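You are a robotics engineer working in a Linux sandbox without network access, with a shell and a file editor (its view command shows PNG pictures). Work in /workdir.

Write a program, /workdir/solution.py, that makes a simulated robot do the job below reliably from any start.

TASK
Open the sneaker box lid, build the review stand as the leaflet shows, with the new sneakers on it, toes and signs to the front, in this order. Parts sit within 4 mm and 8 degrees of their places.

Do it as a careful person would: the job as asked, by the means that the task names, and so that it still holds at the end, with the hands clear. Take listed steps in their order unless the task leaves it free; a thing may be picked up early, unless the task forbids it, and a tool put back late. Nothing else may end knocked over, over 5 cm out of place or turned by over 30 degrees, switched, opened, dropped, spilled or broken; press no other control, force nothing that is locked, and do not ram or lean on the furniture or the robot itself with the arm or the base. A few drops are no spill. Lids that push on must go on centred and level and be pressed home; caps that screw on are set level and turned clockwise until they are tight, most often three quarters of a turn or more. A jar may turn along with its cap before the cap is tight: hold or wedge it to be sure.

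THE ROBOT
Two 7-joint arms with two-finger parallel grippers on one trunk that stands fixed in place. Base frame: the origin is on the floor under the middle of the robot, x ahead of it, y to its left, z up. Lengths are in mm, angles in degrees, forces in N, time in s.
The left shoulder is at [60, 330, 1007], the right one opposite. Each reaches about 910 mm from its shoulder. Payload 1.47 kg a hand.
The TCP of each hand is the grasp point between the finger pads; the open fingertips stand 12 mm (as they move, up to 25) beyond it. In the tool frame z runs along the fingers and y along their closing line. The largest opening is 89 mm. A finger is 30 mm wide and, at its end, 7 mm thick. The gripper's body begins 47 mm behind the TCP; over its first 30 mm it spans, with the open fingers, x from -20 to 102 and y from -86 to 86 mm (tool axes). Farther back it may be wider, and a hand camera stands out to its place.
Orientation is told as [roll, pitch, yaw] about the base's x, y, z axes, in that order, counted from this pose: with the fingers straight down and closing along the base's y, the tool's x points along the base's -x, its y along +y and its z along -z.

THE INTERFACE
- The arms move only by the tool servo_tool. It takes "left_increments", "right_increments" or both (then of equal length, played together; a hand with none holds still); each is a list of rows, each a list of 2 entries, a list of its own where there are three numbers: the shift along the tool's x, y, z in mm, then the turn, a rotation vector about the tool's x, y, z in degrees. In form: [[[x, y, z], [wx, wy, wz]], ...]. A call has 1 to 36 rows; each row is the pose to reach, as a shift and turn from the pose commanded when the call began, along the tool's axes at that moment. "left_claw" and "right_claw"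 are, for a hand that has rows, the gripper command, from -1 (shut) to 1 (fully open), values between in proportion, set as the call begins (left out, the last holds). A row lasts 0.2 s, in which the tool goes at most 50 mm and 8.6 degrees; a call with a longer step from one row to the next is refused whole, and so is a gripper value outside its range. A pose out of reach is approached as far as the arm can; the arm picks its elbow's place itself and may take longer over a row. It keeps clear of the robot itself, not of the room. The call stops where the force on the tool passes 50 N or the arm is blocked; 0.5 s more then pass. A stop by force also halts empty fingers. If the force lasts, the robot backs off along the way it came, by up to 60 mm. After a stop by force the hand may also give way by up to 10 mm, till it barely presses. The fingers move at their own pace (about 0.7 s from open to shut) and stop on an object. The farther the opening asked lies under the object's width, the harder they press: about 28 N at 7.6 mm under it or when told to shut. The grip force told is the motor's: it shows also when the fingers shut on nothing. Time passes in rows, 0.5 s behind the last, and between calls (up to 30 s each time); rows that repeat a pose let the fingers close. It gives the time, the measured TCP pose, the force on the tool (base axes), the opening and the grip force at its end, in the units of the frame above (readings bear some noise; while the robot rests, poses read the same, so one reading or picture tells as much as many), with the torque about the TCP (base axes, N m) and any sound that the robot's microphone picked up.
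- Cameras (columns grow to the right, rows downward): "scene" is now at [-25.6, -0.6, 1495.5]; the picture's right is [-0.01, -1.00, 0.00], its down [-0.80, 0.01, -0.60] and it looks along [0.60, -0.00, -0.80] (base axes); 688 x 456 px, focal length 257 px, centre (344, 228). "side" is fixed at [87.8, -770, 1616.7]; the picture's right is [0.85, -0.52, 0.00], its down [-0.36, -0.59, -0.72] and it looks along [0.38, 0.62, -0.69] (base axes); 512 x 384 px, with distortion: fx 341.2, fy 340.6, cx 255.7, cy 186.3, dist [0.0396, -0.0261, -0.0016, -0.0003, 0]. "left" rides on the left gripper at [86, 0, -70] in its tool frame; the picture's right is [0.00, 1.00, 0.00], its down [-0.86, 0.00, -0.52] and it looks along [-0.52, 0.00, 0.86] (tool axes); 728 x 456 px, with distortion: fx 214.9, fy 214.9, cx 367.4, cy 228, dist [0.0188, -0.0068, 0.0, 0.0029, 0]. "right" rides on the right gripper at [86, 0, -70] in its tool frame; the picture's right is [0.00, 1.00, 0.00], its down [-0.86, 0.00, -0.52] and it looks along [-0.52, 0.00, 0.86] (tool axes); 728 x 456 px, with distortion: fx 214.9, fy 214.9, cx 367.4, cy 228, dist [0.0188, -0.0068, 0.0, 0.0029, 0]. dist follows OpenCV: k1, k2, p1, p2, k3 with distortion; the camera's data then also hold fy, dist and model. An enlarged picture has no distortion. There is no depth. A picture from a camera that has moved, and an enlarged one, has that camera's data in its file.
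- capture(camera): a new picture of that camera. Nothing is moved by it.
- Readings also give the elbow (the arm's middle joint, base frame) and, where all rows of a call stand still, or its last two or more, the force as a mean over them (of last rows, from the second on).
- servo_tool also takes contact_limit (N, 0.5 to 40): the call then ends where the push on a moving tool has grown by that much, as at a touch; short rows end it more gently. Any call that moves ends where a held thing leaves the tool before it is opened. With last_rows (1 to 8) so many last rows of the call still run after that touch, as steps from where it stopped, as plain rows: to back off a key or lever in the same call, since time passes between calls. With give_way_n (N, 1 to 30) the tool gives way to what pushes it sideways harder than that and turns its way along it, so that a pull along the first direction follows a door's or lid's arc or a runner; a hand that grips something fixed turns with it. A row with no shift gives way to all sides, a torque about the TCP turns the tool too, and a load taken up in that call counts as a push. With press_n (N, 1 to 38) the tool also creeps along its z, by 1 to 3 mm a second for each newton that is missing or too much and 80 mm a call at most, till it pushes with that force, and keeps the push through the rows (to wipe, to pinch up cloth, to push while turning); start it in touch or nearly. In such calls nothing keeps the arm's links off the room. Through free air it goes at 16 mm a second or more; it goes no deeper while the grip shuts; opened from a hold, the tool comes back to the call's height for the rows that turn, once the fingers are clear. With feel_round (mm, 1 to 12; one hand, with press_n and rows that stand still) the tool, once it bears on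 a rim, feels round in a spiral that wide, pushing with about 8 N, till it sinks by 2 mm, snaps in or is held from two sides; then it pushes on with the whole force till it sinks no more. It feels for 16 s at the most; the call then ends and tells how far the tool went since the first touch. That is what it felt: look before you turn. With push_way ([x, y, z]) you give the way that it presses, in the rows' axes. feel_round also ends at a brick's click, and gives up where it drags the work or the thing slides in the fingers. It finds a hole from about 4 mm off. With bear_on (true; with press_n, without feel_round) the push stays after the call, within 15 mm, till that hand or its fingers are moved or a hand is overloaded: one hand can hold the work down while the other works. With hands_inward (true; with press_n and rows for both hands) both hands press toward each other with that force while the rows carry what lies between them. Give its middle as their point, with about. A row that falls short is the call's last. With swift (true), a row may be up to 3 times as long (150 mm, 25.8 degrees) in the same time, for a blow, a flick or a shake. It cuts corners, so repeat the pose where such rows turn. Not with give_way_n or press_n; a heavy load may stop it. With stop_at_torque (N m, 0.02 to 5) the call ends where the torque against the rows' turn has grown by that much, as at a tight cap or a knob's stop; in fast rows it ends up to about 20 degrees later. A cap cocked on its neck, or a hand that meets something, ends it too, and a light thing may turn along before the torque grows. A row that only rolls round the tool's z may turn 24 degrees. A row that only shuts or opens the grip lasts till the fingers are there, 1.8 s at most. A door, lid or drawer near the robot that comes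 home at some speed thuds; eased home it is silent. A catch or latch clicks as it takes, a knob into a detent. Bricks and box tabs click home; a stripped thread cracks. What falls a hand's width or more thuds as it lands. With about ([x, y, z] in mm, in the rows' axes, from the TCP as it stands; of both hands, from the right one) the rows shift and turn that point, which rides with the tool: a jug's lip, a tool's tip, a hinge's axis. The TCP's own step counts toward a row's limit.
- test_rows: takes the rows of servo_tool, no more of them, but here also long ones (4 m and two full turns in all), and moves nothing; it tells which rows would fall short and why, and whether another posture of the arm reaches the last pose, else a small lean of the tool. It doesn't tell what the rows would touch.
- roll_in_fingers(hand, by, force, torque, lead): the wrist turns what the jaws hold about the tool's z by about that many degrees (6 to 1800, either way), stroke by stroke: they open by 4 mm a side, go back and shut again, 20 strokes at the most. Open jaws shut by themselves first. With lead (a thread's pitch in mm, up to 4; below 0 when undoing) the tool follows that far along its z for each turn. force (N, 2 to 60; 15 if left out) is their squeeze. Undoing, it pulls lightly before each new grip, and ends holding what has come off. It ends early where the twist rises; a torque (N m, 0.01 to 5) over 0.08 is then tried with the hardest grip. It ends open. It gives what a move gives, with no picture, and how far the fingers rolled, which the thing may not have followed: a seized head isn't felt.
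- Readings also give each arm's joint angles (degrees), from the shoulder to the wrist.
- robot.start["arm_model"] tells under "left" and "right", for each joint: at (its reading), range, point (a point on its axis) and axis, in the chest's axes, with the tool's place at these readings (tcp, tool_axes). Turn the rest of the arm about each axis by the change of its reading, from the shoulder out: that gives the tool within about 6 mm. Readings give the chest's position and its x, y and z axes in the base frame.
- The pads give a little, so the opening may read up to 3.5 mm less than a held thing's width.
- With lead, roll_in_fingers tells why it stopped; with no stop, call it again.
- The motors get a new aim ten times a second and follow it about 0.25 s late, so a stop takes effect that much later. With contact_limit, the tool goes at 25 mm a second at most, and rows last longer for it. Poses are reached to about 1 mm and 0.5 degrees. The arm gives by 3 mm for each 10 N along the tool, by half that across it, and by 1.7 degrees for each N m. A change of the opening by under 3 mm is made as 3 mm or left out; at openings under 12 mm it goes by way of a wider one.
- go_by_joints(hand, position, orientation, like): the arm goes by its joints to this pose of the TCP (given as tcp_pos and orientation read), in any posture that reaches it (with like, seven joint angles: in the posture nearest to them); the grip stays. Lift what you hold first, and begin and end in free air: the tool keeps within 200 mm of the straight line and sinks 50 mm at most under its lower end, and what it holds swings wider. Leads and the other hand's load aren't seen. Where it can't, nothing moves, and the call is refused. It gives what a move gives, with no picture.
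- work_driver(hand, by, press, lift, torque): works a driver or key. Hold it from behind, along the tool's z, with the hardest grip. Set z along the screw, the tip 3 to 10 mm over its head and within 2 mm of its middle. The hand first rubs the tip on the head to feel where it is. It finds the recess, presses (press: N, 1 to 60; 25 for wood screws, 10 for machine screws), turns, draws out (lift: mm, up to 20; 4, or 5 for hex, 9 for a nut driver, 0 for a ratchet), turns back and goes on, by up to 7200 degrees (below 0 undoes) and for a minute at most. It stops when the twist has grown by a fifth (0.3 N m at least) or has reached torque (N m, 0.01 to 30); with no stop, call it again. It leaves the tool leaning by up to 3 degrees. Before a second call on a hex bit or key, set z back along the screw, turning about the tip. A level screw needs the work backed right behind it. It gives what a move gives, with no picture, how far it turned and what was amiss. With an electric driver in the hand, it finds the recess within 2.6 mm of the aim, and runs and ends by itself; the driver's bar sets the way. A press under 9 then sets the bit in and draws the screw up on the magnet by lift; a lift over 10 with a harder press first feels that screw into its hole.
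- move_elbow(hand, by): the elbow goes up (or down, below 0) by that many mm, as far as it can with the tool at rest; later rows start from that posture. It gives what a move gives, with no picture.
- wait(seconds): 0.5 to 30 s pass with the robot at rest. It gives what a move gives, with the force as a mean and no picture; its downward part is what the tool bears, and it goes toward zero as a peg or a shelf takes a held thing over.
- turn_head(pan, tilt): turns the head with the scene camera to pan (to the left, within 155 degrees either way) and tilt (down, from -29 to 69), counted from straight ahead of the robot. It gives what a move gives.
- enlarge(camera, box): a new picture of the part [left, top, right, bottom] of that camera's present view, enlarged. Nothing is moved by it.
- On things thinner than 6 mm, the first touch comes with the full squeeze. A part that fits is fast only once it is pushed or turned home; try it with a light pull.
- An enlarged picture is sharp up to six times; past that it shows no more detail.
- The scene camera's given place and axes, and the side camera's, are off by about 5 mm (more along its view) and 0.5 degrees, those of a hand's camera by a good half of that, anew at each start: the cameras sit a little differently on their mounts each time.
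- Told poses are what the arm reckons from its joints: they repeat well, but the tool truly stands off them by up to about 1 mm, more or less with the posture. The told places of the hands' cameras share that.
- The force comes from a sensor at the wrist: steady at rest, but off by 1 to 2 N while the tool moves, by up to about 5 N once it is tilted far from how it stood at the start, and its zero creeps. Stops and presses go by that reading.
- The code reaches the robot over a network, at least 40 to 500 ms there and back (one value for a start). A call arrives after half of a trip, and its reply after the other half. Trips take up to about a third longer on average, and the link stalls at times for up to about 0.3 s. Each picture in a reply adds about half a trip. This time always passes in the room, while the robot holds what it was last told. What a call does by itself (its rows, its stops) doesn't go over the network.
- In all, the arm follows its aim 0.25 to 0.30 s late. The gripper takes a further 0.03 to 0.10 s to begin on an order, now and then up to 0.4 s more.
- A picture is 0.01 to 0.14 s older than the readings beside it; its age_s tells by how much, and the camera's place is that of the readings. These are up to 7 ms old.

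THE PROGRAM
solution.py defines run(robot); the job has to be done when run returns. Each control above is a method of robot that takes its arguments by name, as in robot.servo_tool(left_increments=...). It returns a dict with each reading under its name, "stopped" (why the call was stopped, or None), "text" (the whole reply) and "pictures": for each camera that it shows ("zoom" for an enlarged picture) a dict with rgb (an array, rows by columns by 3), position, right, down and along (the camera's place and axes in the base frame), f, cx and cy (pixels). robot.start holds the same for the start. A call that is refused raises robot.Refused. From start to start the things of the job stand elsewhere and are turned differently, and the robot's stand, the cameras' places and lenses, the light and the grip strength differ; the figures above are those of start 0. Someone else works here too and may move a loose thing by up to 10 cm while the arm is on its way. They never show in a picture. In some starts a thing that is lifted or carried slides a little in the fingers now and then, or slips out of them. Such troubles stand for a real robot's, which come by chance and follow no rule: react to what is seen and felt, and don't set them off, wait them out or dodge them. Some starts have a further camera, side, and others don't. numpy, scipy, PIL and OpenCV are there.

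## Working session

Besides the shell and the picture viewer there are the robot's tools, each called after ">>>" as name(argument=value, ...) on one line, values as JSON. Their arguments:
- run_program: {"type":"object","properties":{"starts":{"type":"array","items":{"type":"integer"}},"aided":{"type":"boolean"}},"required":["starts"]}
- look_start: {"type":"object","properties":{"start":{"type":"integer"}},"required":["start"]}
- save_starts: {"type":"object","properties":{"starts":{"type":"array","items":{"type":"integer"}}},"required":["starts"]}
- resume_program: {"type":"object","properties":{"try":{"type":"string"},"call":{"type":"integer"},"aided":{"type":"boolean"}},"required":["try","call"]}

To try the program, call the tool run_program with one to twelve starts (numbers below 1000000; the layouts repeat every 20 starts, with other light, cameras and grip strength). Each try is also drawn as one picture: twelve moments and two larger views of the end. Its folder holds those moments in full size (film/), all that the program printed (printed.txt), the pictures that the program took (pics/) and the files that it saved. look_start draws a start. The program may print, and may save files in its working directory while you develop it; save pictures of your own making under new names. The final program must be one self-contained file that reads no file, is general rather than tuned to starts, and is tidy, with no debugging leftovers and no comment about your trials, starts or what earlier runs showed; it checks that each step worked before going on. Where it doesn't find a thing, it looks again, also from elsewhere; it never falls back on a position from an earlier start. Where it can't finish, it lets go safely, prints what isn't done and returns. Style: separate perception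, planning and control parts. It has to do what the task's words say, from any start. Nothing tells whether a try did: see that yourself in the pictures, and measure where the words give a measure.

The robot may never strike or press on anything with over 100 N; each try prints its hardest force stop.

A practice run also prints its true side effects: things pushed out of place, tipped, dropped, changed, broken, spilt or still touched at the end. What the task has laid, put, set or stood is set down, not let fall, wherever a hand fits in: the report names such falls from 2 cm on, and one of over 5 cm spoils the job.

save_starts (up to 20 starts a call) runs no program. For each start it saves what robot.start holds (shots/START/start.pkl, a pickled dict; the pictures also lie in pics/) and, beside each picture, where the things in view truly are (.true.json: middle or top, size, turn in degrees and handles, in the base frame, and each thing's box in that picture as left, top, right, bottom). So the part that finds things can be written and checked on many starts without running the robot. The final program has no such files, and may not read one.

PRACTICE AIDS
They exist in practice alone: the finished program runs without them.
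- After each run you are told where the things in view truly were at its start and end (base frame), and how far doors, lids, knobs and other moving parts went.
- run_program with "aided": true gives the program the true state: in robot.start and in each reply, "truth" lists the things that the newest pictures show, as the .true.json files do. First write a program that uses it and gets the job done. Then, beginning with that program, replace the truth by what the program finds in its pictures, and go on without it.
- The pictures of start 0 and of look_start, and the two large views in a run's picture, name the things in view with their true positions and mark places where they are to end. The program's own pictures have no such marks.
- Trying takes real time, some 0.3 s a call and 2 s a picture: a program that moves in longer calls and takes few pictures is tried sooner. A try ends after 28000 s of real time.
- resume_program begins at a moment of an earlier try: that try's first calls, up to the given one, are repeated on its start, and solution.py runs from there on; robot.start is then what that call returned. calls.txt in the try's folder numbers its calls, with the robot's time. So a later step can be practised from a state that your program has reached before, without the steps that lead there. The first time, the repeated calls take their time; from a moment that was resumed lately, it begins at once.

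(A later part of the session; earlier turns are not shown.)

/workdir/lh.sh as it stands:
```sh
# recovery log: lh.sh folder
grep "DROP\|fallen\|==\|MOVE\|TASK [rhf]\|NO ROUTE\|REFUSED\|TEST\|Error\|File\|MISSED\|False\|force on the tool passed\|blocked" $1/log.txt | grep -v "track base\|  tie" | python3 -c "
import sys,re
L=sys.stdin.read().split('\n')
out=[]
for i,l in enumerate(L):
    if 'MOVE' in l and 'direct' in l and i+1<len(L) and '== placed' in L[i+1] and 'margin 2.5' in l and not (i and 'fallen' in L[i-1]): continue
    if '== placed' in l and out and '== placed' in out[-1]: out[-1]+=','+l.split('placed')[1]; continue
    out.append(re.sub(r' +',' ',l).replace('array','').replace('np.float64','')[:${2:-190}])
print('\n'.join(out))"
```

>>> run_program(starts=[122,128,137,144], aided=true)

```text
start 122: the program ran to its end; ended at 1649 s after 777 calls; force stops 0; side effects: none; picture: runs/032_start122/film.png
truly, at the start (base frame, mm): sneaker box lid middle [495.0, 221.0, 831.0], turned to -0.0 degrees (shut 0.0, open 165.0); stand base middle [495.0, -60.0, 728.0], turned -90.0 degrees; short stand post middle [615.0, -231.0, 741.0], turned 179.0 degrees; short stand post middle [517.0, -549.0, 741.0], turned -26.0 degrees; heel rest middle [480.0, -285.0, 735.0], turned -90.0 degrees; toe rest middle [390.0, -290.0, 732.0], turned -90.0 degrees; long stand post middle [613.0, -340.0, 761.0], turned -90.0 degrees; long stand post middle [613.0, -390.0, 761.0], turned -90.0 degrees; heel rest middle [692.0, -411.0, 729.0], turned -76.0 degrees; toe rest middle [419.0, -512.0, 732.0], turned -31.0 degrees; sign mast middle [613.0, -490.0, 811.0], turned -90.0 degrees; title sign middle [551.0, -325.0, 749.0], turned -90.0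 degrees; score plate middle [547.0, -485.0, 738.0], turned -90.0 degrees
truly, at the end (base frame, mm): sneaker box lid middle [498.0, 455.0, 872.0], turned to 165.0 degrees (shut 0.0, open 165.0); stand base middle [495.0, -60.0, 728.0], turned -90.0 degrees; short stand post middle [593.0, 2.0, 747.0], turned -180.0 degrees; short stand post middle [461.0, 2.0, 747.0], turned -92.0 degrees; heel rest middle [597.0, -122.0, 816.0], turned -90.0 degrees; toe rest middle [461.0, -122.0, 813.0], turned 93.0 degrees; right trail sneaker middle [493.0, -1.0, 826.0], turned 179.0 degrees; long stand post middle [461.0, -122.0, 767.0], turned -88.0 degrees; long stand post middle [593.0, -122.0, 767.0], turned -90.0 degrees; heel rest middle [597.0, 2.0, 777.0], turned -90.0 degrees; toe rest middle [461.0, 2.0, 774.0], turned 88.0 degrees; left trail sneaker middle [493.0, -122.0, 866.0], turned -180.0 degrees; sign mast middle [524.0, -59.0, 777.0], turned -93.0 degrees; title sign middle [551.0, -325.0, 749.0], turned -90.0 degrees; score plate middle [387.0, -60.0, 744.0], turned -90.0 degrees; sneaker box middle [493.0, 230.0, 775.0], turned -91.0 degrees
truly, parts that move: sneaker box lid turns from 0 (shut) to 165 (open) degrees: -0 at the start, -0 to 165 on the way, 165 at the end
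trying to place the left toe rest: the toe rest slipped out
trying to place the right sneaker: the right sneaker slipped out
trying to place the left sneaker: the left sneaker slipped out
trying to place the left sneaker: the left sneaker slipped out
trying to place the mast: the mast slipped out
trying to place the mast: no grasp fits
trying to place the mast: no grasp fits
trying to place the mast: no grasp fits
trying to place the mast: no grasp fits
trying to place the mast: no grasp fits
trying to place the mast: no grasp fits
trying to place the mast: no grasp fits
trying to place the mast: no grasp fits
trying to place the mast: no grasp fits
trying to place the mast: no grasp fits
trying to place the mast: no grasp fits
trying to place the mast: no grasp fits
trying to place the mast: no grasp fits
trying to place the mast: no grasp fits
given up: could not place the mast
not done: the mast, the title sign
clock 1648.6 calls 776 looks 231 cpu 563

start 128: the program ran to its end; ended at 2357 s after 1092 calls; force stops 0; side effects: none; picture: runs/032_start128/film.png
truly, at the start (base frame, mm): sneaker box lid middle [545.0, 271.0, 831.0], turned to -0.0 degrees (shut 0.0, open 165.0); stand base middle [545.0, -10.0, 728.0], turned -90.0 degrees; short stand post middle [612.0, -186.0, 741.0], turned -16.0 degrees; short stand post middle [510.0, -560.0, 735.0], turned 77.0 degrees; heel rest middle [530.0, -235.0, 735.0], turned -90.0 degrees; toe rest middle [403.0, -208.0, 732.0], turned -118.0 degrees; long stand post middle [663.0, -290.0, 761.0], turned -90.0 degrees; long stand post middle [663.0, -340.0, 761.0], turned -90.0 degrees; heel rest middle [419.0, -365.0, 735.0], turned 60.0 degrees; toe rest middle [646.0, -583.0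, 726.0], turned 176.0 degrees; sign mast middle [663.0, -440.0, 811.0], turned -90.0 degrees; title sign middle [601.0, -275.0, 749.0], turned -90.0 degrees; score plate middle [597.0, -435.0, 738.0], turned -90.0 degrees
truly, at the end (base frame, mm): sneaker box lid middle [546.0, 521.0, 872.0], turned to 165.0 degrees (shut 0.0, open 165.0); stand base middle [545.0, -11.0, 728.0], turned -90.0 degrees; short stand post middle [643.0, 52.0, 747.0], turned -90.0 degrees; short stand post middle [511.0, 51.0, 747.0], turned 89.0 degrees; heel rest middle [647.0, 51.0, 776.0], turned -90.0 degrees; toe rest middle [511.0, 51.0, 773.0], turned -91.0 degrees; right trail sneaker middle [574.0, 140.0, 760.0], turned -179.0 degrees; long stand post middle [511.0, -72.0, 767.0], turned -91.0 degrees; long stand post middle [643.0, -72.0, 767.0], turned -90.0 degrees; heel rest middle [647.0, -72.0, 816.0], turned -90.0 degrees; toe rest middle [511.0, -72.0, 813.0], turned 90.0 degrees; left trail sneaker middle [547.0, 242.0, 763.0], turned -180.0 degrees; sign mast middle [663.0, -440.0, 811.0], turned -90.0 degrees; title sign middle [601.0, -275.0, 749.0], turned -90.0 degrees; score plate middle [437.0, -11.0, 744.0], turned -90.0 degrees; sneaker box middle [547.0, 296.0, 775.0], turned -90.0 degrees
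truly, parts that move: sneaker box lid turns from 0 (shut) to 165 (open) degrees: -0 at the start, -0 to 165 on the way, 165 at the end
trying to place the right heel rest: the heel rest slipped out
trying to place the right toe rest: the toe rest slipped out
trying to place the right toe rest: the toe rest slipped out
trying to place the right sneaker: the right sneaker slipped out
trying to place the right sneaker: the fingers met something on their way
trying to place the right sneaker: the fingers met something on their way
trying to place the right sneaker: the fingers met something on their way
trying to place the right sneaker: the fingers met something on their way
trying to place the right sneaker: the fingers met something on their way
trying to place the right sneaker: the fingers met something on their way
trying to place the right sneaker: the fingers met something on their way
trying to place the right sneaker: no grasp fits
trying to place the right sneaker: the fingers met something on their way
trying to place the right sneaker: the fingers met something on their way
trying to place the right sneaker: the fingers met something on their way
trying to place the right sneaker: the fingers met something on their way
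trying to place the right sneaker: the fingers met something on their way
trying to place the right sneaker: the fingers met something on their way
given up: could not place the right sneaker
not done: the right sneaker, the left sneaker, the mast, the title sign
clock 2356.7 calls 1092 looks 314 cpu 542

start 137: the program ran to its end; ended at 1437 s after 792 calls; force stops 0; side effects: none; picture: runs/032_start137/film.png
truly, at the start (base frame, mm): sneaker box lid middle [545.0, 221.0, 831.0], turned to -0.0 degrees (shut 0.0, open 165.0); stand base middle [521.0, -55.0, 728.0], turned -86.0 degrees; short stand post middle [613.0, -227.0, 741.0], turned -132.0 degrees; short stand post middle [685.0, -530.0, 741.0], turned 99.0 degrees; heel rest middle [521.0, -342.0, 735.0], turned -25.0 degrees; toe rest middle [440.0, -290.0, 732.0], turned -90.0 degrees; long stand post middle [663.0, -340.0, 761.0], turned -90.0 degrees; long stand post middle [663.0, -390.0, 761.0], turned -90.0 degrees; heel rest middle [528.0, -538.0, 735.0], turned -11.0 degrees; toe rest middle [511.0, -448.0, 732.0], turned 157.0 degrees; sign mast middle [663.0, -490.0, 811.0], turned -90.0 degrees; title sign middle [601.0, -325.0, 749.0], turned -90.0 degrees; score plate middle [597.0, -485.0, 738.0], turned -90.0 degrees
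truly, at the end (base frame, mm): sneaker box lid middle [545.0, 460.0, 872.0], turned to 165.0 degrees (shut 0.0, open 165.0); stand base middle [521.0, -55.0, 728.0], turned -86.0 degrees; short stand post middle [615.0, 13.0, 747.0], turned -176.0 degrees; short stand post middle [483.0, 4.0, 747.0], turned 94.0 degrees; heel rest middle [618.0, 13.0, 776.0], turned -86.0 degrees; toe rest middle [491.0, -120.0, 813.0], turned -86.0 degrees; right trail sneaker middle [516.0, 7.0, 826.0], turned -177.0 degrees; long stand post middle [491.0, -119.0, 767.0], turned -86.0 degrees; long stand post middle [623.0, -111.0, 767.0], turned -86.0 degrees; heel rest middle [627.0, -111.0, 816.0], turned -86.0 degrees; toe rest middle [483.0, 4.0, 773.0], turned 94.0 degrees; left trail sneaker middle [524.0, -117.0, 866.0], turned -176.0 degrees; sign mast middle [629.0, -48.0, 817.0], turned -176.0 degrees; title sign middle [628.0, -48.0, 930.0], turned -86.0 degrees; score plate middle [413.0, -62.0, 744.0], turned -86.0 degrees; sneaker box middle [545.0, 235.0, 775.0], turned -90.0 degrees
truly, parts that move: sneaker box lid turns from 0 (shut) to 165 (open) degrees: -0 at the start, -0 to 165 on the way, 165 at the end
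trying to place the rear short post: the short post slipped out
trying to place the rear long post: the long post slipped out
trying to place the right heel rest: the heel rest slipped out
trying to place the right heel rest: the heel rest slipped out
trying to place the left toe rest: the toe rest slipped out
trying to place the right sneaker: the right sneaker slipped out
trying to place the left sneaker: the left sneaker slipped out
trying to place the left sneaker: the left sneaker slipped out
trying to place the mast: the mast slipped out
done: the box is open and the stand is built
clock 1437.0 calls 792 looks 202 cpu 280

start 144: the program ran to its end; ended at 1859 s after 917 calls; force stops 0; side effects: none; picture: runs/032_start144/film.png
truly, at the start (base frame, mm): sneaker box lid middle [495.0, 321.0, 831.0], turned to -0.0 degrees (shut 0.0, open 165.0); stand base middle [495.0, 40.0, 728.0], turned -90.0 degrees; short stand post middle [636.0, -155.0, 741.0], turned 6.0 degrees; short stand post middle [430.0, -305.0, 741.0], turned 80.0 degrees; heel rest middle [434.0, -228.0, 735.0], turned 9.0 degrees; toe rest middle [368.0, -146.0, 732.0], turned 167.0 degrees; long stand post middle [613.0, -240.0, 761.0], turned -90.0 degrees; long stand post middle [613.0, -290.0, 761.0], turned -90.0 degrees; heel rest middle [432.0, -425.0, 735.0], turned 0.0 degrees; toe rest middle [684.0, -387.0, 726.0], turned 108.0 degrees; sign mast middle [613.0, -390.0, 811.0], turned -90.0 degrees; title sign middle [551.0, -225.0, 749.0], turned -90.0 degrees; score plate middle [547.0, -385.0, 738.0], turned -90.0 degrees
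truly, at the end (base frame, mm): sneaker box lid middle [490.0, 565.0, 872.0], turned to 165.0 degrees (shut 0.0, open 165.0); stand base middle [492.0, 41.0, 728.0], turned -90.0 degrees; short stand post middle [590.0, 102.0, 747.0], turned -90.0 degrees; short stand post middle [458.0, 103.0, 747.0], turned 180.0 degrees; heel rest middle [593.0, -22.0, 817.0], turned -90.0 degrees; toe rest middle [459.0, 102.0, 773.0], turned 90.0 degrees; right trail sneaker middle [491.0, 102.0, 826.0], turned 180.0 degrees; long stand post middle [458.0, -21.0, 767.0], turned 0.0 degrees; long stand post middle [590.0, -22.0, 767.0], turned -90.0 degrees; heel rest middle [594.0, 102.0, 776.0], turned -90.0 degrees; toe rest middle [458.0, -21.0, 813.0], turned 90.0 degrees; left trail sneaker middle [520.0, 395.0, 754.0], turned -179.0 degrees; sign mast middle [613.0, -390.0, 811.0], turned -90.0 degrees; title sign middle [551.0, -225.0, 749.0], turned -90.0 degrees; score plate middle [384.0, 41.0, 744.0], turned -90.0 degrees; sneaker box middle [510.0, 341.0, 775.0], turned -85.0 degrees
truly, parts that move: sneaker box lid turns from 0 (shut) to 165 (open) degrees: -0 at the start, -0 to 165 on the way, 165 at the end; right long carton flap turns from 0 (shut) to 160 (open) degrees: 0 at the start, 0 to 0 on the way, 0 at the end
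trying to place the rear long post: the long post slipped out
trying to place the right heel rest: the heel rest slipped out
trying to place the right toe rest: the toe rest slipped out
trying to place the left sneaker: the left sneaker slipped out
trying to place the left sneaker: the left sneaker slipped out
trying to place the left sneaker: the fingers met something on their way
trying to place the left sneaker: the fingers met something on their way
trying to place the left sneaker: the fingers met something on their way
trying to place the left sneaker: the fingers met something on their way
trying to place the left sneaker: the fingers met something on their way
trying to place the left sneaker: the fingers met something on their way
trying to place the left sneaker: the fingers met something on their way
trying to place the left sneaker: no grasp fits
trying to place the left sneaker: the fingers met something on their way
trying to place the left sneaker: the left sneaker is not seen where it was
trying to place the left sneaker: the fingers met something on their way
trying to place the left sneaker: the fingers met something on their way
given up: could not place the left sneaker
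not done: the left sneaker, the mast, the title sign
clock 1858.9 calls 917 looks 308 cpu 735
```

```bash
cd /workdir; sh lh.sh runs/032_start128 | tail -42 | cut -c1-200
```

```text
 1349 #642 == trying to place the right sneaker: the fingers met something on their way
 1349 #642 TASK find_lost
 1402 #675 fallen right sneaker [670, 674, 675] [0.62, 0.3, 0.26, 0.25, 0.25] (([573.2, 139.4, 760.2]), [-0.0, 1.0, 0.08], 'ERR[ 0.6 1.4 -1.2] yaw-0 tilt 85.7/85')
 1402 #677 MOVE ('right sneaker', 'left', 105, 'HANDOVER at [521.6 96. 866.8] w8', 'tilt 16>43 w70.84 at [573. 139.5 760.2] margin -2.0')
 1444 #685 == trying to place the right sneaker: the fingers met something on their way
 1444 #685 TASK find_lost
 1504 #721 fallen right sneaker [717, 720, 721] [0.63, 0.29, 0.26, 0.24, 0.22] (([573. , 139.4, 760.6]), [-0.01, 1.0, 0.08], 'ERR[0.4 1.4 0.2] yaw-1 tilt 85.6/85')
 1504 #723 MOVE ('right sneaker', 'right', 123, 'HANDOVER at [505. 63.4 913.6] w8', 'tilt 16>49 w70.84 at [572.8 139.5 760.6] margin -2.0')
 1551 #735 == trying to place the right sneaker: the fingers met something on their way
 1551 #735 TASK find_lost
 1608 #770 fallen right sneaker [765, 769, 770] [0.63, 0.3, 0.27, 0.26, 0.25] (([573.4, 139.4, 760.3]), [-0.01, 1.0, 0.08], 'ERR[ 0.8 1.4 -0. ] yaw-0 tilt 85.4/85')
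 1608 #772 MOVE None
 1608 #772 == trying to place the right sneaker: no grasp fits
 1608 #772 TASK find_lost
 1694 #810 fallen right sneaker [806, 809, 810] [0.64, 0.3, 0.29, 0.27, 0.25] (([573.3, 139.6, 760.5]), [-0.01, 1.0, 0.08], 'ERR[0.7 1.5 0.2] yaw-0 tilt 85.6/85')
 1694 #812 MOVE ('right sneaker', 'left', 94, 'HANDOVER at [518. 98.1 867.2] w8', 'tilt 4>42 w70.84 at [573.1 139.6 760.5] margin -2.0')
 1739 #821 == trying to place the right sneaker: the fingers met something on their way
 1739 #821 TASK find_lost
 1795 #855 fallen right sneaker [851, 854, 855] [0.62, 0.35, 0.3, 0.28, 0.26] (([573.2, 139.7, 760.3]), [-0.01, 1.0, 0.07], 'ERR[ 0.6 1.7 -0.1] yaw-1 tilt 85.9/85')
 1795 #857 MOVE ('right sneaker', 'left', 97, 'HANDOVER at [513.8 100.1 868. ] w8', 'tilt 16>42 w70.84 at [573. 139.8 760.3] margin -2.0')
 1837 #865 == trying to place the right sneaker: the fingers met something on their way
 1837 #865 TASK find_lost
 1900 #904 fallen right sneaker [900, 903, 904] [0.62, 0.3, 0.23, 0.22, 0.22] (([573. , 140. , 760.6]), [-0.01, 1.0, 0.07], 'ERR[0.4 2. 0.2] yaw-1 tilt 86.1/85')
 1900 #906 MOVE ('right sneaker', 'right', 105, 'HANDOVER at [492.3 66.9 864.7] w8', 'tilt 15>48 w70.84 at [572.7 140.1 760.6] margin -2.0')
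 1948 #916 == trying to place the right sneaker: the fingers met something on their way
 1948 #916 TASK find_lost
 1999 #947 fallen right sneaker [943, 946, 947] [0.62, 0.3, 0.28, 0.24, 0.24] (([573.1, 140. , 760.3]), [-0.01, 1.0, 0.07], 'ERR[0.5 2. 0. ] yaw-1 tilt 86.0/85')
 1999 #949 MOVE ('right sneaker', 'right', 124, 'HANDOVER at [417.3 -8.2 981.8] w8', 'tilt 15>92 w67.6 at [573. 140.1 760.3] margin -2.0')
 2050 #961 == trying to place the right sneaker: the fingers met something on their way
 2050 #961 TASK find_lost
 2106 #996 fallen right sneaker [991, 995, 996] [0.63, 0.34, 0.3, 0.28, 0.24] (([573.4, 139.7, 760.2]), [-0.01, 1.0, 0.08], 'ERR[ 0.8 1.7 -0.1] yaw-1 tilt 85.2/85')
 2106 #998 MOVE ('right sneaker', 'left', 104, 'HANDOVER at [521.6 96. 866.8] w8', 'tilt 15>43 w70.84 at [573.1 139.8 760.2] margin -2.0')
 2150 #1006 == trying to place the right sneaker: the fingers met something on their way
 2150 #1006 TASK find_lost
 2209 #1041 fallen right sneaker [1037, 1040, 1041] [0.61, 0.35, 0.29, 0.24, 0.23] (([573.3, 140.1, 760.1]), [-0.01, 1.0, 0.08], 'ERR[ 0.7 1. -0.3] yaw-1 tilt 85.6/85')
 2209 #1043 MOVE ('right sneaker', 'right', 126, 'HANDOVER at [423. -18.1 961.4] w8', 'tilt 5>90 w70.84 at [573.1 140.1 760.1] margin -2.0')
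 2266 #1054 == trying to place the right sneaker: the fingers met something on their way
 2266 #1054 TASK find_lost
 2321 #1087 fallen right sneaker [1083, 1086, 1087] [0.61, 0.3, 0.28, 0.23, 0.21] (([573.7, 140.7, 759.5]), [-0.02, 1.0, 0.08], 'ERR[ 0.1 1.7 -0.8] yaw-1 tilt 85.3/84')
 2321 #1089 == given up: could not place the right sneaker
 2357 #1092 == not done: the right sneaker, the left sneaker, the mast, the title sign
```

```bash
cd /workdir && cat src/f_planning.py
```

```text
# ======================================================================================
# Planning: reach, clearance, grasps and routes
# ======================================================================================

SIDES = ("right", "left")
DOWN = np.diag([1.0, -1.0, -1.0])


def hand_axes(yaw, tilt=0.0):
    """The camera's side points toward yaw, and the fingers lean that way by tilt."""
    return rz(yaw) @ ry(-tilt) @ DOWN


class Arm:
    """The kinematics of one arm, for many poses at once."""

    RADIUS, WRIST = 54, 247

    def __init__(self, model, chest):
        self.zero, self.limits = np.array(model["at"]), np.array(model["range"])
        self.points = apply(chest, model["point"])
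        self.axes = unit(np.array(model["axis"]) @ chest[:3, :3].T)
        self.tool = chest @ pose(model["tcp"], np.transpose(model["tool_axes"]))
        self.shoulder = self.points[0]

    def chain(self, joints):
        """The joints' points and axes and the tool's pose."""
        angles = np.radians(joints - self.zero)[:, :, None, None]
        frames = np.tile(np.eye(4), (len(joints), 1, 1))
        points, axes = [], []
        for k, (point, axis) in enumerate(zip(self.points, self.axes)):
            points.append(frames[:, :3, :3] @ point + frames[:, :3, 3])
            axes.append(frames[:, :3, :3] @ axis)
            cross = np.cross(np.eye(3), axis)
            rotation = np.eye(3) + np.sin(angles[:, k]) * cross + (1 - np.cos(angles[:, k])) * (cross @ cross)
            frames[:, :3, 3] += (frames[:, :3, :3] @ (point - rotation @ point)[..., None])[..., 0]
            frames[:, :3, :3] = frames[:, :3, :3] @ rotation
        return np.stack(points, 1), np.stack(axes, 1), frames @ self.tool

    def shape(self, joints):
        """Blocks around the limbs."""
        points, cube = self.chain(joints[None])[0][0, [0, 2, 3, 5, 6]], grid(*[(-self.RADIUS, self.RADIUS)] * 3)
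        return Shape([Solid(np.vstack([start + cube, end + cube])) for start, end in zip(points, points[1:])], lines=[])

    def bearing(self, position):
        offset = position - self.shoulder
        return np.degrees(np.arctan2(offset[..., 1], offset[..., 0]))

    def solve(self, tools):
        """Joint angles with the elbow up, and the strain of each posture (infinite where out of reach)."""
        tools = np.asarray(tools)
        joints = np.tile([0.0, 15, 0, 90, 0, 60, 0], (len(tools), 1))
        joints[:, 0] = self.bearing(tools[:, :3, 3] - self.WRIST * tools[:, :3, 2]) * self.axes[0, 2]
        _, axes, reached = self.chain(joints)
        rest = reached[:, :3, :3].transpose(0, 2, 1) @ tools[:, :3, :3]
        roll = np.arctan2(rest[:, 1, 0] - rest[:, 0, 1], rest[:, 0, 0] + rest[:, 1, 1])
        joints[:, 6] = np.degrees(roll) * np.sum(axes[:, 6] * reached[:, :3, 2], axis=1)
        for _ in range(24):
            points, axes, reached = self.chain(joints)
            twist = Rotation.from_matrix(tools[:, :3, :3] @ reached[:, :3, :3].transpose(0, 2, 1)).as_rotvec()
            error = np.c_[(tools[:, :3, 3] - reached[:, :3, 3]) / 300, twist]
            slopes = np.concatenate([np.cross(axes, reached[:, None, :3, 3] - points) / 300, axes], 2)
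            wish = -np.radians(joints) * [0, 0, 0.5, 0, 0.08, 0, 0]
            error_left = error - (wish[:, None] @ slopes)[:, 0]
            matrix = slopes.transpose(0, 2, 1) @ slopes + 0.001 * np.eye(6)
            step = wish + (slopes @ np.linalg.solve(matrix, error_left[..., None]))[..., 0]
            joints += np.degrees(step / np.maximum(np.abs(step).max(1, keepdims=True) / 0.35, 1))
            joints[:, 3] = np.maximum(joints[:, 3], 30)
        joints[:, 6] = wrap(joints[:, 6])
        room = np.minimum(joints - self.limits[:, 0], self.limits[:, 1] - joints).min(1)
        strain = (np.maximum(65 - joints[:, 3], 0) * 0.8 + np.maximum(45 - room, 0) * 0.6
                  + np.maximum(25 - joints[:, 5], 0) * 0.4 + np.maximum(np.abs(joints[:, 4]) - 60, 0) * 0.8)
        fine = (np.abs(error).max(1) < 0.006) & (room > 14) & (joints[:, 3] > 38) & (np.abs(joints[:, 4]) < 105)
        return joints, np.where(fine, strain, np.inf)

    def strain_among(self, tools, things):
        """As solve, but a posture whose forearm comes near a thing counts as out of reach."""
        joints, strain = self.solve(tools)
        points = self.chain(joints)[0]
        forearm = np.stack([points[:, 5] + share * (points[:, 3] - points[:, 5]) for share in (0, 0.2, 0.4)], 1)
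        room = distances(forearm.reshape(-1, 3), things, self.RADIUS + 20).reshape(-1, 3).min(1) - self.RADIUS
        return joints, np.where(room > 6, strain + 20 - room, np.inf)

    def can_run(self, path, things):
        """Whether the joints get through the poses without a jump; the poses at both ends are taken on trust."""
        joints, strain = self.strain_among(path, things)
        return np.all(strain[1:-1] < np.inf) and np.abs(np.diff(joints[strain < np.inf], axis=0)).max(initial=0) < 45


class Grasp:
    """The tool's pose in a part's frame, with the part's width and the opening to come and go with.

    A hollow grasp has one finger inside the part; in a shallow one the fingertips skim the top that it lies on.
    """

    def __init__(self, tool, width, dislike=0.0, hollow=False, shallow=False):
        self.tool, self.width, self.dislike, self.hollow, self.shallow = tool, width, dislike, hollow, shallow
        self.opening = min(round(width) + (10 if shallow else 18), 88)

    def at(self, tool):
        """The same grasp, with the tool elsewhere on the part."""
        return Grasp(tool, self.width, self.dislike, self.hollow, self.shallow)

    def backed_off(self, tool, distance):
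        """The tool's pose after it has gone this far up, or out of the hollow, square to the line along which it shuts."""
        up = tool[:3, :3] @ self.tool[2, :3] if self.hollow else EZ
        return shifted(tool, distance * unit(up - (up @ tool[:3, 1]) * tool[:3, 1]))

    def hover(self, thing, tool):
        """The tool's pose above the part, with the fingertips higher than it."""
        return self.backed_off(tool, max(60, thing.corners[:, 2].max() - tool[2, 3] + 50))

    def points(self, tools):
        """Points on the open hand in these poses, and on the shut hand in the first."""
        return np.vstack([swept(hand_points(self.opening), tools), apply(tools[0], hand_points(round(self.width)))])

    def path(self):
        """The tool's poses, in the part's frame, on its straight way to the part in the other hand."""
        return [self.backed_off(self.tool, back) if self.hollow else self.tool @ pose(-back * EZ) for back in (0, 25, 50, 80)]


@functools.cache
def grasps_of(kind):
    """All grasps of a kind of part, with shallower ones for when it lies on its side."""
    grasps, lying = [], [rest @ twin for rest in kind.rests[1:] for twin in kind.twins]
    lying = [rest for k, rest in enumerate(lying) if not any(np.allclose(rest[2], other[2]) for other in lying[:k])]
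    for grip in kind.grips:
        hollow, first = grip.way_in is not None, -EZ if grip.axis[2] < 0.9 else EX
        for angle, side, depth in itertools.product([grip.way_in] if hollow else range(0, 360, 15), (1, -1), grip.depths):
            approach = turn(angle * grip.axis) @ unit(first - (first @ grip.axis) * grip.axis)
            axes = np.c_[np.cross(side * grip.axis, approach), side * grip.axis, approach]
            tool = pose(grip.point - (fingertip(grip.width) - depth) * approach, axes)
            grasp = Grasp(tool, grip.width, grip.dislike + 0.6 * (max(grip.depths) - depth), hollow=hollow)
            points = apply(tool, hand_points(grasp.opening))
            if hollow or kind.shape.distance(points).min() > 3:
                grasps.append(grasp)
                for rest in lying if depth == min(grip.depths) and not hollow else ():
                    lift = 1 - apply(rest @ tool, hand_points(round(grip.width)))[:, 2].min()
                    shallow = shifted(tool, lift * rest[2, :3])
                    area = 4 * len(pinched(kind, shallow, grip.width)) if lift > 0 and approach @ rest[2, :3] < -0.6 else 0
                    if area > 40:
                        grasps.append(Grasp(shallow, grip.width, grip.dislike + 1500 / area, shallow=True))
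    return grasps


@functools.cache
def room_between(first, second):
    """How far two hands that hold one part stay apart, coming and going."""
    return min(hand_shape(round(gap)).distance(apply(inverse(one.tool), other.points(other.path))).min()
               for one, other in ((first, second), (second, first)) for gap in (one.width, one.opening))


# A hand takes a thing with a grasp to a place; there the other hand may take it over for its own move.
Move = collections.namedtuple("Move", "cost thing side grasp place onward", defaults=[None, None])


def cheapest(moves):
    return min(filter(None, moves), key=lambda move: move.cost, default=None)


class Planner:
    """Chooses grasps, places, viewpoints and routes among the things that the world holds."""

    STEEPEST, MARGINS, EASY = 76, (2.5, 0.5, -2.0), 90

    def __init__(self, arms, world):
        self.arms, self.world, self.dice = arms, world, np.random.default_rng(0)
        self.banned, self.margin, self.working = [], self.MARGINS[0], None

    def reach_costs(self, side, tools, things):
        """The cost of working at each pose and a little above it."""
        tools, arm = np.array(tools).reshape(-1, 4, 4), self.arms[side]
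        tilts = np.degrees(np.arccos(np.clip(-tools[:, 2, 2], -1, 1)))
        wrists = tools[:, :3, 3] - arm.WRIST * tools[:, :3, 2]
        chosen = np.flatnonzero((tilts < self.STEEPEST) & (np.linalg.norm(wrists - arm.shoulder, axis=1) < 725))
        costs = np.full(len(tools), np.inf)
        if len(chosen):
            above = tools[chosen] + pose(55 * EZ) - np.eye(4)
            strain = arm.strain_among(np.vstack([tools[chosen], above]), things)[1]
            costs[chosen] = strain.reshape(2, -1).max(0) + 0.25 * tilts[chosen]
        return costs

    def crowding(self, grasp, thing, things):
        """The cost of the hand's nearness to things as it comes down on a part, shuts and opens."""
        tools = [grasp.backed_off(thing.frame @ grasp.tool, z) for z in (0, 20, 45)]
        room = clearance(grasp.points(tools), things, 10)
        if room < self.margin or not grasp.hollow and clearance(swept(hand_points(grasp.opening), tools), [thing], 1) < 0:
            return np.inf
        return 0.4 * (10 - room) ** 2

    def is_banned(self, side, tool):
        """Whether a pick much like this one has gone wrong."""
        return any(side == other and np.all(np.array(apart(tool, failed)) < (20, 12)) for other, failed in self.banned)

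    def picks(self, thing, things):
        """The ways to take a part as it stands, as moves without a place."""
        crowding, moves = functools.cache(lambda grasp: self.crowding(grasp, thing, things)), []
        for side in SIDES:
            grasps = [grasp for grasp in grasps_of(thing.kind) if not self.is_banned(side, thing.frame @ grasp.tool)]
            costs = self.reach_costs(side, [thing.frame @ grasp.tool for grasp in grasps], things) + 6 * (side != self.working)
            moves += [Move(cost + grasp.dislike + crowding(grasp), thing, side, grasp)
                      for cost, grasp in zip(costs, grasps) if cost < np.inf and crowding(grasp) < np.inf]
        return moves

    def transfer(self, picks, places, things):
        """The best move that begins with one of the picks and ends at one of the places."""
        options = []
        for side in SIDES:
            moves = [pick._replace(place=place @ twin) for pick in picks if pick.side == side
                     for place in places for twin in pick.thing.kind.twins]
            costs = self.reach_costs(side, [move.place @ move.grasp.tool for move in moves], things)
            options += [move._replace(cost=move.cost + cost) for move, cost in zip(moves, costs) if cost < np.inf]
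        best, least = None, np.inf
        for move in sorted(options, key=lambda option: option.cost):
            if move.cost < least:
                cost = move.cost + self.crowding(move.grasp, Thing(move.thing.kind, move.place), things)
                if cost < least:
                    best, least = move._replace(cost=cost), cost
        return best

    def stages(self, kind, things):
        """Free places where a part can wait: for each roomy spot and each way of resting, its poses there."""
        mat, base = (self.world.of(floor)[0].frame for floor in (MAT, BASE))
        standing = [thing for thing in things if thing.kind not in (TABLE, MAT, BASE)]
        parts = [thing for thing in standing if thing.kind is not RACK]
        yield [home for home in self.world.homes(kind) if clearance(apply(home, kind.skin), parts) > 8]
        spots = np.vstack([apply(mat, grid(range(-130, 131, 20), range(-590, 200, 20), [0])), apply(base, [(32, 0, 0)])])
        spots = self.world.floor(spots[:, :2])
        to_rims = np.linalg.norm(spots[:, None, :2] - apply(base, BASE.shape.points)[:, :2], axis=2).min(1)
        merits = (np.minimum(distances(spots + 15 * EZ, standing, 90), to_rims + 15)
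                  - 0.08 * np.abs(np.linalg.norm(spots - self.arms["right"].shoulder, axis=1) - 560))
        for _ in range(5):
            spot = spots[merits.argmax()]
            merits[np.linalg.norm(spots - spot, axis=1) < 70] = -np.inf
            for rest in kind.steady:
                frames = [pose(spot, rz(angle)) @ rest for angle in range(0, 360, 30)]
                yield [frame for frame in frames
                       if self.world.bears(kind, frame) and clearance(apply(frame, kind.skin), standing) > 10]

    def set_aside(self, picks, things):
        """A move to any place where the part can wait."""
        stages = self.stages(picks[0].thing.kind, things) if picks else []
        return next(filter(None, (self.transfer(picks, frames, things) for frames in stages)), None)

    def regrasp(self, picks, place, things):
        """A move to a stage from which another grasp gets the part to the place."""
        for frames in self.stages(picks[0].thing.kind, things) if picks else []:
            firsts = sorted(filter(None, (self.transfer(picks, [frame], things) for frame in frames)), key=lambda move: move.cost)
            seconds = (self.transfer(self.picks(Thing(move.thing.kind, move.place), things), [place], things) for move in firsts)
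            pairs = (first._replace(cost=first.cost + second.cost) for first, second in zip(firsts, seconds) if second)
            best = cheapest(itertools.islice(pairs, 4))
            if best:
                return best
        return None

    def meeting(self, first, second, things):
        """The move that holds the part out, low over the table, where the other hand takes it for the second move."""
        grasps = {move.side: move.grasp for move in (first, second)}
        across = Rotation.align_vectors([EY], [grasps["right"].tool[:3, 2] - grasps["left"].tool[:3, 2]])[0].as_matrix()
        board = self.world.of(MAT)[0].frame[:3, 3]
        options = grid(board[0] + np.array([-90, -40]), (-80, 0, 80), (900, 950, 1000, 1050), (-20, 0, 20), range(0, 360, 30))
        frames = np.array([pose(option[:3], rz(option[3]) @ ry(option[4]) @ across) @ pose(-first.grasp.tool[:3, 3]) for option in options])
        costs = 0.15 * (options[:, 2] - 900) + 0.1 * (board[0] - options[:, 0]) + 4 * max(10 - room_between(first.grasp, second.grasp), 0)
        for side, grasp in grasps.items():
            tools = frames @ grasp.tool
            costs[tools[:, 2, 2] > 0.1] = np.inf
            for tool in (grasp.tool, grasp.path[-1]):
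                chosen = np.flatnonzero(costs < np.inf)
                costs[chosen] += 0.5 * self.arms[side].strain_among(frames[chosen] @ tool, things)[1] if len(chosen) else 0
        points = np.vstack([grasp.points(grasp.path[::3]) for grasp in grasps.values()] + [first.thing.kind.skin])
        return next((first._replace(cost=first.cost + second.cost + costs[k], place=frames[k], onward=second) for k in np.argsort(costs)
                     if costs[k] < np.inf and clearance(apply(frames[k], points), things, 31) > 30), None)

    def handover(self, picks, place, things):
        """A move that brings the part to the other hand, which gets it to the place."""
        kind = picks[0].thing.kind if picks else None
        seconds = [move._replace(thing=picks[0].thing, place=place @ twin) for twin in (kind.twins if picks else [])
                   for move in self.picks(Thing(kind, place @ twin), things) if move.grasp.dislike < 10]
        pairs = sorted(((first, second) for first in picks for second in seconds if first.side != second.side
                        and first.grasp.tool[:3, 2] @ second.grasp.tool[:3, 2] < 0.5), key=lambda pair: pair[0].cost + pair[1].cost)
        roomy = (pair for pair in pairs[:600] if room_between(pair[0].grasp, pair[1].grasp) > 3)
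        return cheapest(self.meeting(*pair, things) for pair in itertools.islice(roomy, 10))

    def unblock(self, thing, loose):
        """A move that takes a neighbour out of the hand's way to the part."""
        neighbours = [other for other in loose if other is not thing]
        options = []
        for pick in self.picks(thing, self.world.others(*loose)):
            blockers = [other for other in neighbours if self.crowding(pick.grasp, thing, [other]) == np.inf]
            options.append((pick.cost + 30 * len(blockers), pick, blockers))
        for _, pick, blockers in sorted((option for option in options if option[2]), key=lambda option: option[0])[:6]:
            room = Thing(Kind("room for the hand", hand_shape(pick.grasp.opening)), thing.frame @ pick.grasp.tool)
            moves = [self.set_aside(self.picks(other, self.world.others(other)), self.world.others(other) + [room])
                     for other in blockers]
            if any(moves):
                return cheapest(moves)
        return None

    def next_move(self, choices, place, loose):
        """The first move toward getting one of the parts to the place, and whether it gets it there."""
        kind = choices[0].kind
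        in_the_way = [thing for thing in loose if clearance(apply(place, kind.skin), [thing]) < 2]
        for self.margin in self.MARGINS:
            starts = [(self.picks(thing, self.world.others(thing)), self.world.others(thing)) for thing in in_the_way[:1] or choices]
            if in_the_way and in_the_way[0].kind is not kind:
                move, final = self.set_aside(*starts[0]), []
            else:
                final = [self.transfer(picks, [place], things) for picks, things in starts]
                if not any(move and move.cost < self.EASY for move in final):
                    final += [self.handover(picks, place, things) for picks, things in starts]
                move = cheapest(final) or cheapest(self.regrasp(picks, place, things) for picks, things in starts)
            move = move or cheapest(self.unblock(thing, loose) for thing in in_the_way[:1] or choices)
            if move:
                return move, any(move is one for one in final)
        return None, False

    def lid_stroke(self, box):
        """The side, and the poses in which one finger hooks under the lid's rim and leads it over the hinge."""
        def tool(angle, out, up, along_hinge, slant):
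            axes = rx(55 - 0.8 * max(0, angle - 40)) @ DOWN @ ry(slant)
            tip = HINGE + along_hinge * EX + rx(-angle) @ [0, -out, up]
            return box.frame @ pose(tip - axes @ [-14 * np.sign(slant), LID_GAP / 2, fingertip(LID_GAP)], axes)

        stations = [(0, 250, -46), (0, 213.5, -46), (0, 215, 9)] + [(angle, 208, -46) for angle in range(15, 161, 5)]
        options = []
        for side, along_hinge, slant in itertools.product(SIDES, (-40, -70, -100), (0, 12, 24)):
            path = [tool(*station, along_hinge, slant) for station in stations]
            strain = self.arms[side].strain_among(path + [raised(path[0], 80)], self.world.others(box))[1].max()
            room = clearance(swept(hand_points(LID_GAP), path[:3]), self.world.others(box), 10)
            options.append((strain + 0.6 * slant - 0.1 * along_hinge + 5 * (10 - room), side, path))
        return min(options, key=lambda option: option[0])[1:]

    def base_way(self, base):
        """Poses through which the base comes to face the front within easy reach; none if it stands so."""
        board, things = self.world.of(MAT)[0].frame, [thing for thing in self.world.others(base, *base.riders) if thing.kind not in (TABLE, MAT)]
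        farthest, askew = max(565, board[0, 3] - 45), wrap(heading(base.frame) - heading(board))
        if abs(askew) < 10 and base.frame[0, 3] < farthest + 12:
            return []
        outline, options = along(rounded(130, 120, 12, 12), 15)[0], []
        turns = [angle for angle in (-askew, 360 * np.sign(askew) - askew) if abs(angle) < 200]
        for spot, angle in itertools.product(grid(board[0, 3] + np.arange(-50, 41, 10), base.frame[1, 3] + np.arange(-70, 71, 10)), turns):
            there = pose((*spot, base.frame[2, 3]), base.frame[:3, :3])
            spins = [turned(there, rz(part), there[:3, 3]) for part in np.linspace(0, angle, int(abs(angle) / 10) + 2)]
            corners = [base.frame] + spins + [shifted(spins[-1], min(farthest - spot[0], 0) * EX)]
            room = clearance(swept(outline, corners), things, 16)
            length = np.linalg.norm(spot - base.frame[:2, 3]) + max(spot[0] - farthest, 0)
            options.append((0.1 * length + 0.02 * abs(angle) + 0.2 * (16 - room) ** 2, corners))
        return evenly(min(options, key=lambda option: option[0])[1], 4, 2)

    def base_stroke(self, base, handle, way):
        """The pick of the handle, a part in the base, that leads the base farthest, and how many poses it gets through."""
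        things, seat, options = self.world.others(handle, base), inverse(base.frame) @ handle.frame, []
        stations, self.margin = list(range(0, len(way) - 1, 5)) + [len(way) - 1], self.MARGINS[1]
        for pick in self.picks(handle, self.world.others(handle)):
            if pick.grasp.width < 10 and pick.grasp.dislike < 5:
                tools = [way[k] @ seat @ pick.grasp.tool for k in stations]
                joints, strain = self.arms[pick.side].strain_among(tools, things)
                fine = ((strain < 30) & (np.abs(np.diff(joints[:, 6], prepend=joints[0, 6])) < 60)
                        & [clearance(apply(tool, hand_points(pick.grasp.opening)), things) > 2 for tool in tools])
                count = np.cumprod(fine).sum()
                if count > 1:
                    options.append((0.3 * (pick.cost + strain[:count].max()) - stations[count - 1], pick, stations[count - 1] + 1))
        return min(options, key=lambda option: option[0], default=(0, None, 0))[1:]

    def viewpoint(self, side, target, distance, twist, tilt, points):
        """A free pose, near the wished twist and tilt, from which the hand's camera looks at the target."""
        arm, options = self.arms[side], grid((distance, distance + 50, distance + 100), range(-90, 91, 15), range(0, 56, 5))
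        axes = [hand_axes(arm.bearing(target), option[2]) @ rz(option[1]) for option in options]
        tools = [pose(target - one @ (CAMERA + option[0] * SIGHT), one) for option, one in zip(options, axes)]
        costs = arm.strain_among(tools, self.world.things)[1] + np.abs(options - (distance, twist, tilt)) @ (0.15, 0.3, 0.5)
        return next((tools[k] for k in np.argsort(costs) if costs[k] < np.inf
                     and clearance(apply(tools[k], points), self.world.things, 31) > 30), None)

    def leg(self, side, start, goal, step):
        """Poses on a straight line; the hand rolls the way that its last joint can follow."""
        ends, arm = [], self.arms[side]
        for frame in (start, goal):
            axes = frame[:3, :3] @ DOWN
            yaw = np.degrees(np.arctan2(axes[1, 0] - axes[0, 1], axes[0, 0] + axes[1, 1]))
            bearing = arm.bearing(frame[:3, 3] - arm.WRIST * frame[:3, 2])
            ends.append(np.r_[frame[:3, 3], bearing + wrap(yaw - bearing), turn_vector(rz(-yaw) @ axes)])
        change = ends[1] - ends[0]
        if apart(start, goal)[1] < 20:
            change[3] = wrap(change[3])
        count = int(max(np.linalg.norm(change[:3]) / step, np.linalg.norm(change[3:]) / 7.5)) + 1
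        values = ends[0] + np.outer(np.arange(1, count + 1) / count, change)
        return [pose(value[:3], rz(value[3]) @ turn(value[4:]) @ DOWN) for value in values]

    def route(self, side, start, goal, points):
        """Poses from start to goal that keep the points, given in the tool's frame, clear of all things.

        The hand goes up, across and down where that is free, and else by a detour.
        """
        things, arm = self.world.things, self.arms[side]
        tight = min(clearance(apply(frame, points), things, 18) for frame in (start, goal)) - 2
        needed = tight if np.all(np.array(apart(start, goal)) < 12) else 16
        inward = unit((arm.shoulder - (start[:3, 3] + goal[:3, 3]) / 2) * [1, 1, 0])
        rises = range(-30 * int(abs(start[2, 3] - goal[2, 3]) / 30), 241, 30)
        for rise, pull in sorted(itertools.product(rises, (0, 90)), key=lambda pair: abs(pair[0]) + 1.5 * pair[1]):
            level = max(start[2, 3], goal[2, 3]) + rise
            first, last = (raised(frame, max(level - frame[2, 3], 0)) for frame in (start, goal))
            across = self.leg(side, first, last, 40)
            bulge = pull * np.sin(np.pi * np.arange(1, len(across) + 1) / len(across))
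            across = [shifted(frame, amount * inward) for frame, amount in zip(across, bulge)]
            path = evenly([start, first] + across + [goal], 40)
            if (arm.can_run(path, things) and clearance(swept(points, path), things, 18) > tight
                    and clearance(swept(points, evenly([first] + across, 20)), things, 18) > needed):
                return path
        return self.detour(side, start, goal, points)

    def way_points(self, side, start, goal):
        """Poses within reach: both ends, the columns above them, and random ones about the line between them."""
        arm, line = self.arms[side], [start] * 8 + self.leg(side, start, goal, 20) + [goal] * 8
        frames = [raised(end, height) for end in (start, goal) for height in range(20, 221, 20)]
        for k in self.dice.integers(len(line), size=700):
            frame = shifted(line[k], self.dice.choice((40, 110)) * (self.dice.normal(size=3) + EZ))
            outward = rz(arm.bearing(frame[:3, 3])) @ -EY * self.dice.choice((0, 0, 12, 25))
            frames.append(turned(frame, turn(outward), frame[:3, 3]))
        strain = arm.strain_among(frames, self.world.things)[1]
        return [start, goal] + [frame for frame, value in zip(frames, strain) if value < 45]

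    def detour(self, side, start, goal, points):
        """The shortest free way through a net of way points; its legs are tested only as they come into question."""
        things, arm = self.world.things, self.arms[side]
        frames = np.array(self.way_points(side, start, goal))
        rooms = np.array([clearance(apply(frame, points), things, 20) for frame in frames])
        over_end = np.any([np.all(frames[:, :2, 3] == end[:2, 3], axis=1) for end in (start, goal)], axis=0)
        frames, rooms = frames[over_end | (rooms > 14)], rooms[over_end | (rooms > 14)]
        marks = (frames[:, :3, 3:] + 150 * frames[:, :3, :3]).reshape(-1, 9)
        lengths = np.linalg.norm(marks[:, None] - marks, axis=2) / 3 ** 0.5
        costs = np.where(lengths < 170, lengths * (1 + 0.06 * (20 - np.minimum(rooms[:, None], rooms))) + 20, np.inf)

        @functools.cache
        def free_leg(first, second):
            leg = self.leg(side, frames[first], frames[second], 16)
            needed = min(rooms[first], rooms[second], 14) - 2
            if arm.can_run([frames[first]] + leg, things) and clearance(swept(points, leg), things, 14) > needed:
                return leg + leg[-1:]
            costs[first, second] = costs[second, first] = np.inf
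            return None

        for _ in range(300):
            onward, chain = dijkstra(costs, indices=1, return_predecessors=True)[1], [0]
            while chain[-1] > 1 or len(chain) == 1:
                chain.append(onward[chain[-1]])
            if chain[-1] != 1:
                break
            legs = [free_leg(*pair) for pair in zip(chain, chain[1:])]
            if all(legs):
                return sum(legs, [])
        return None
```

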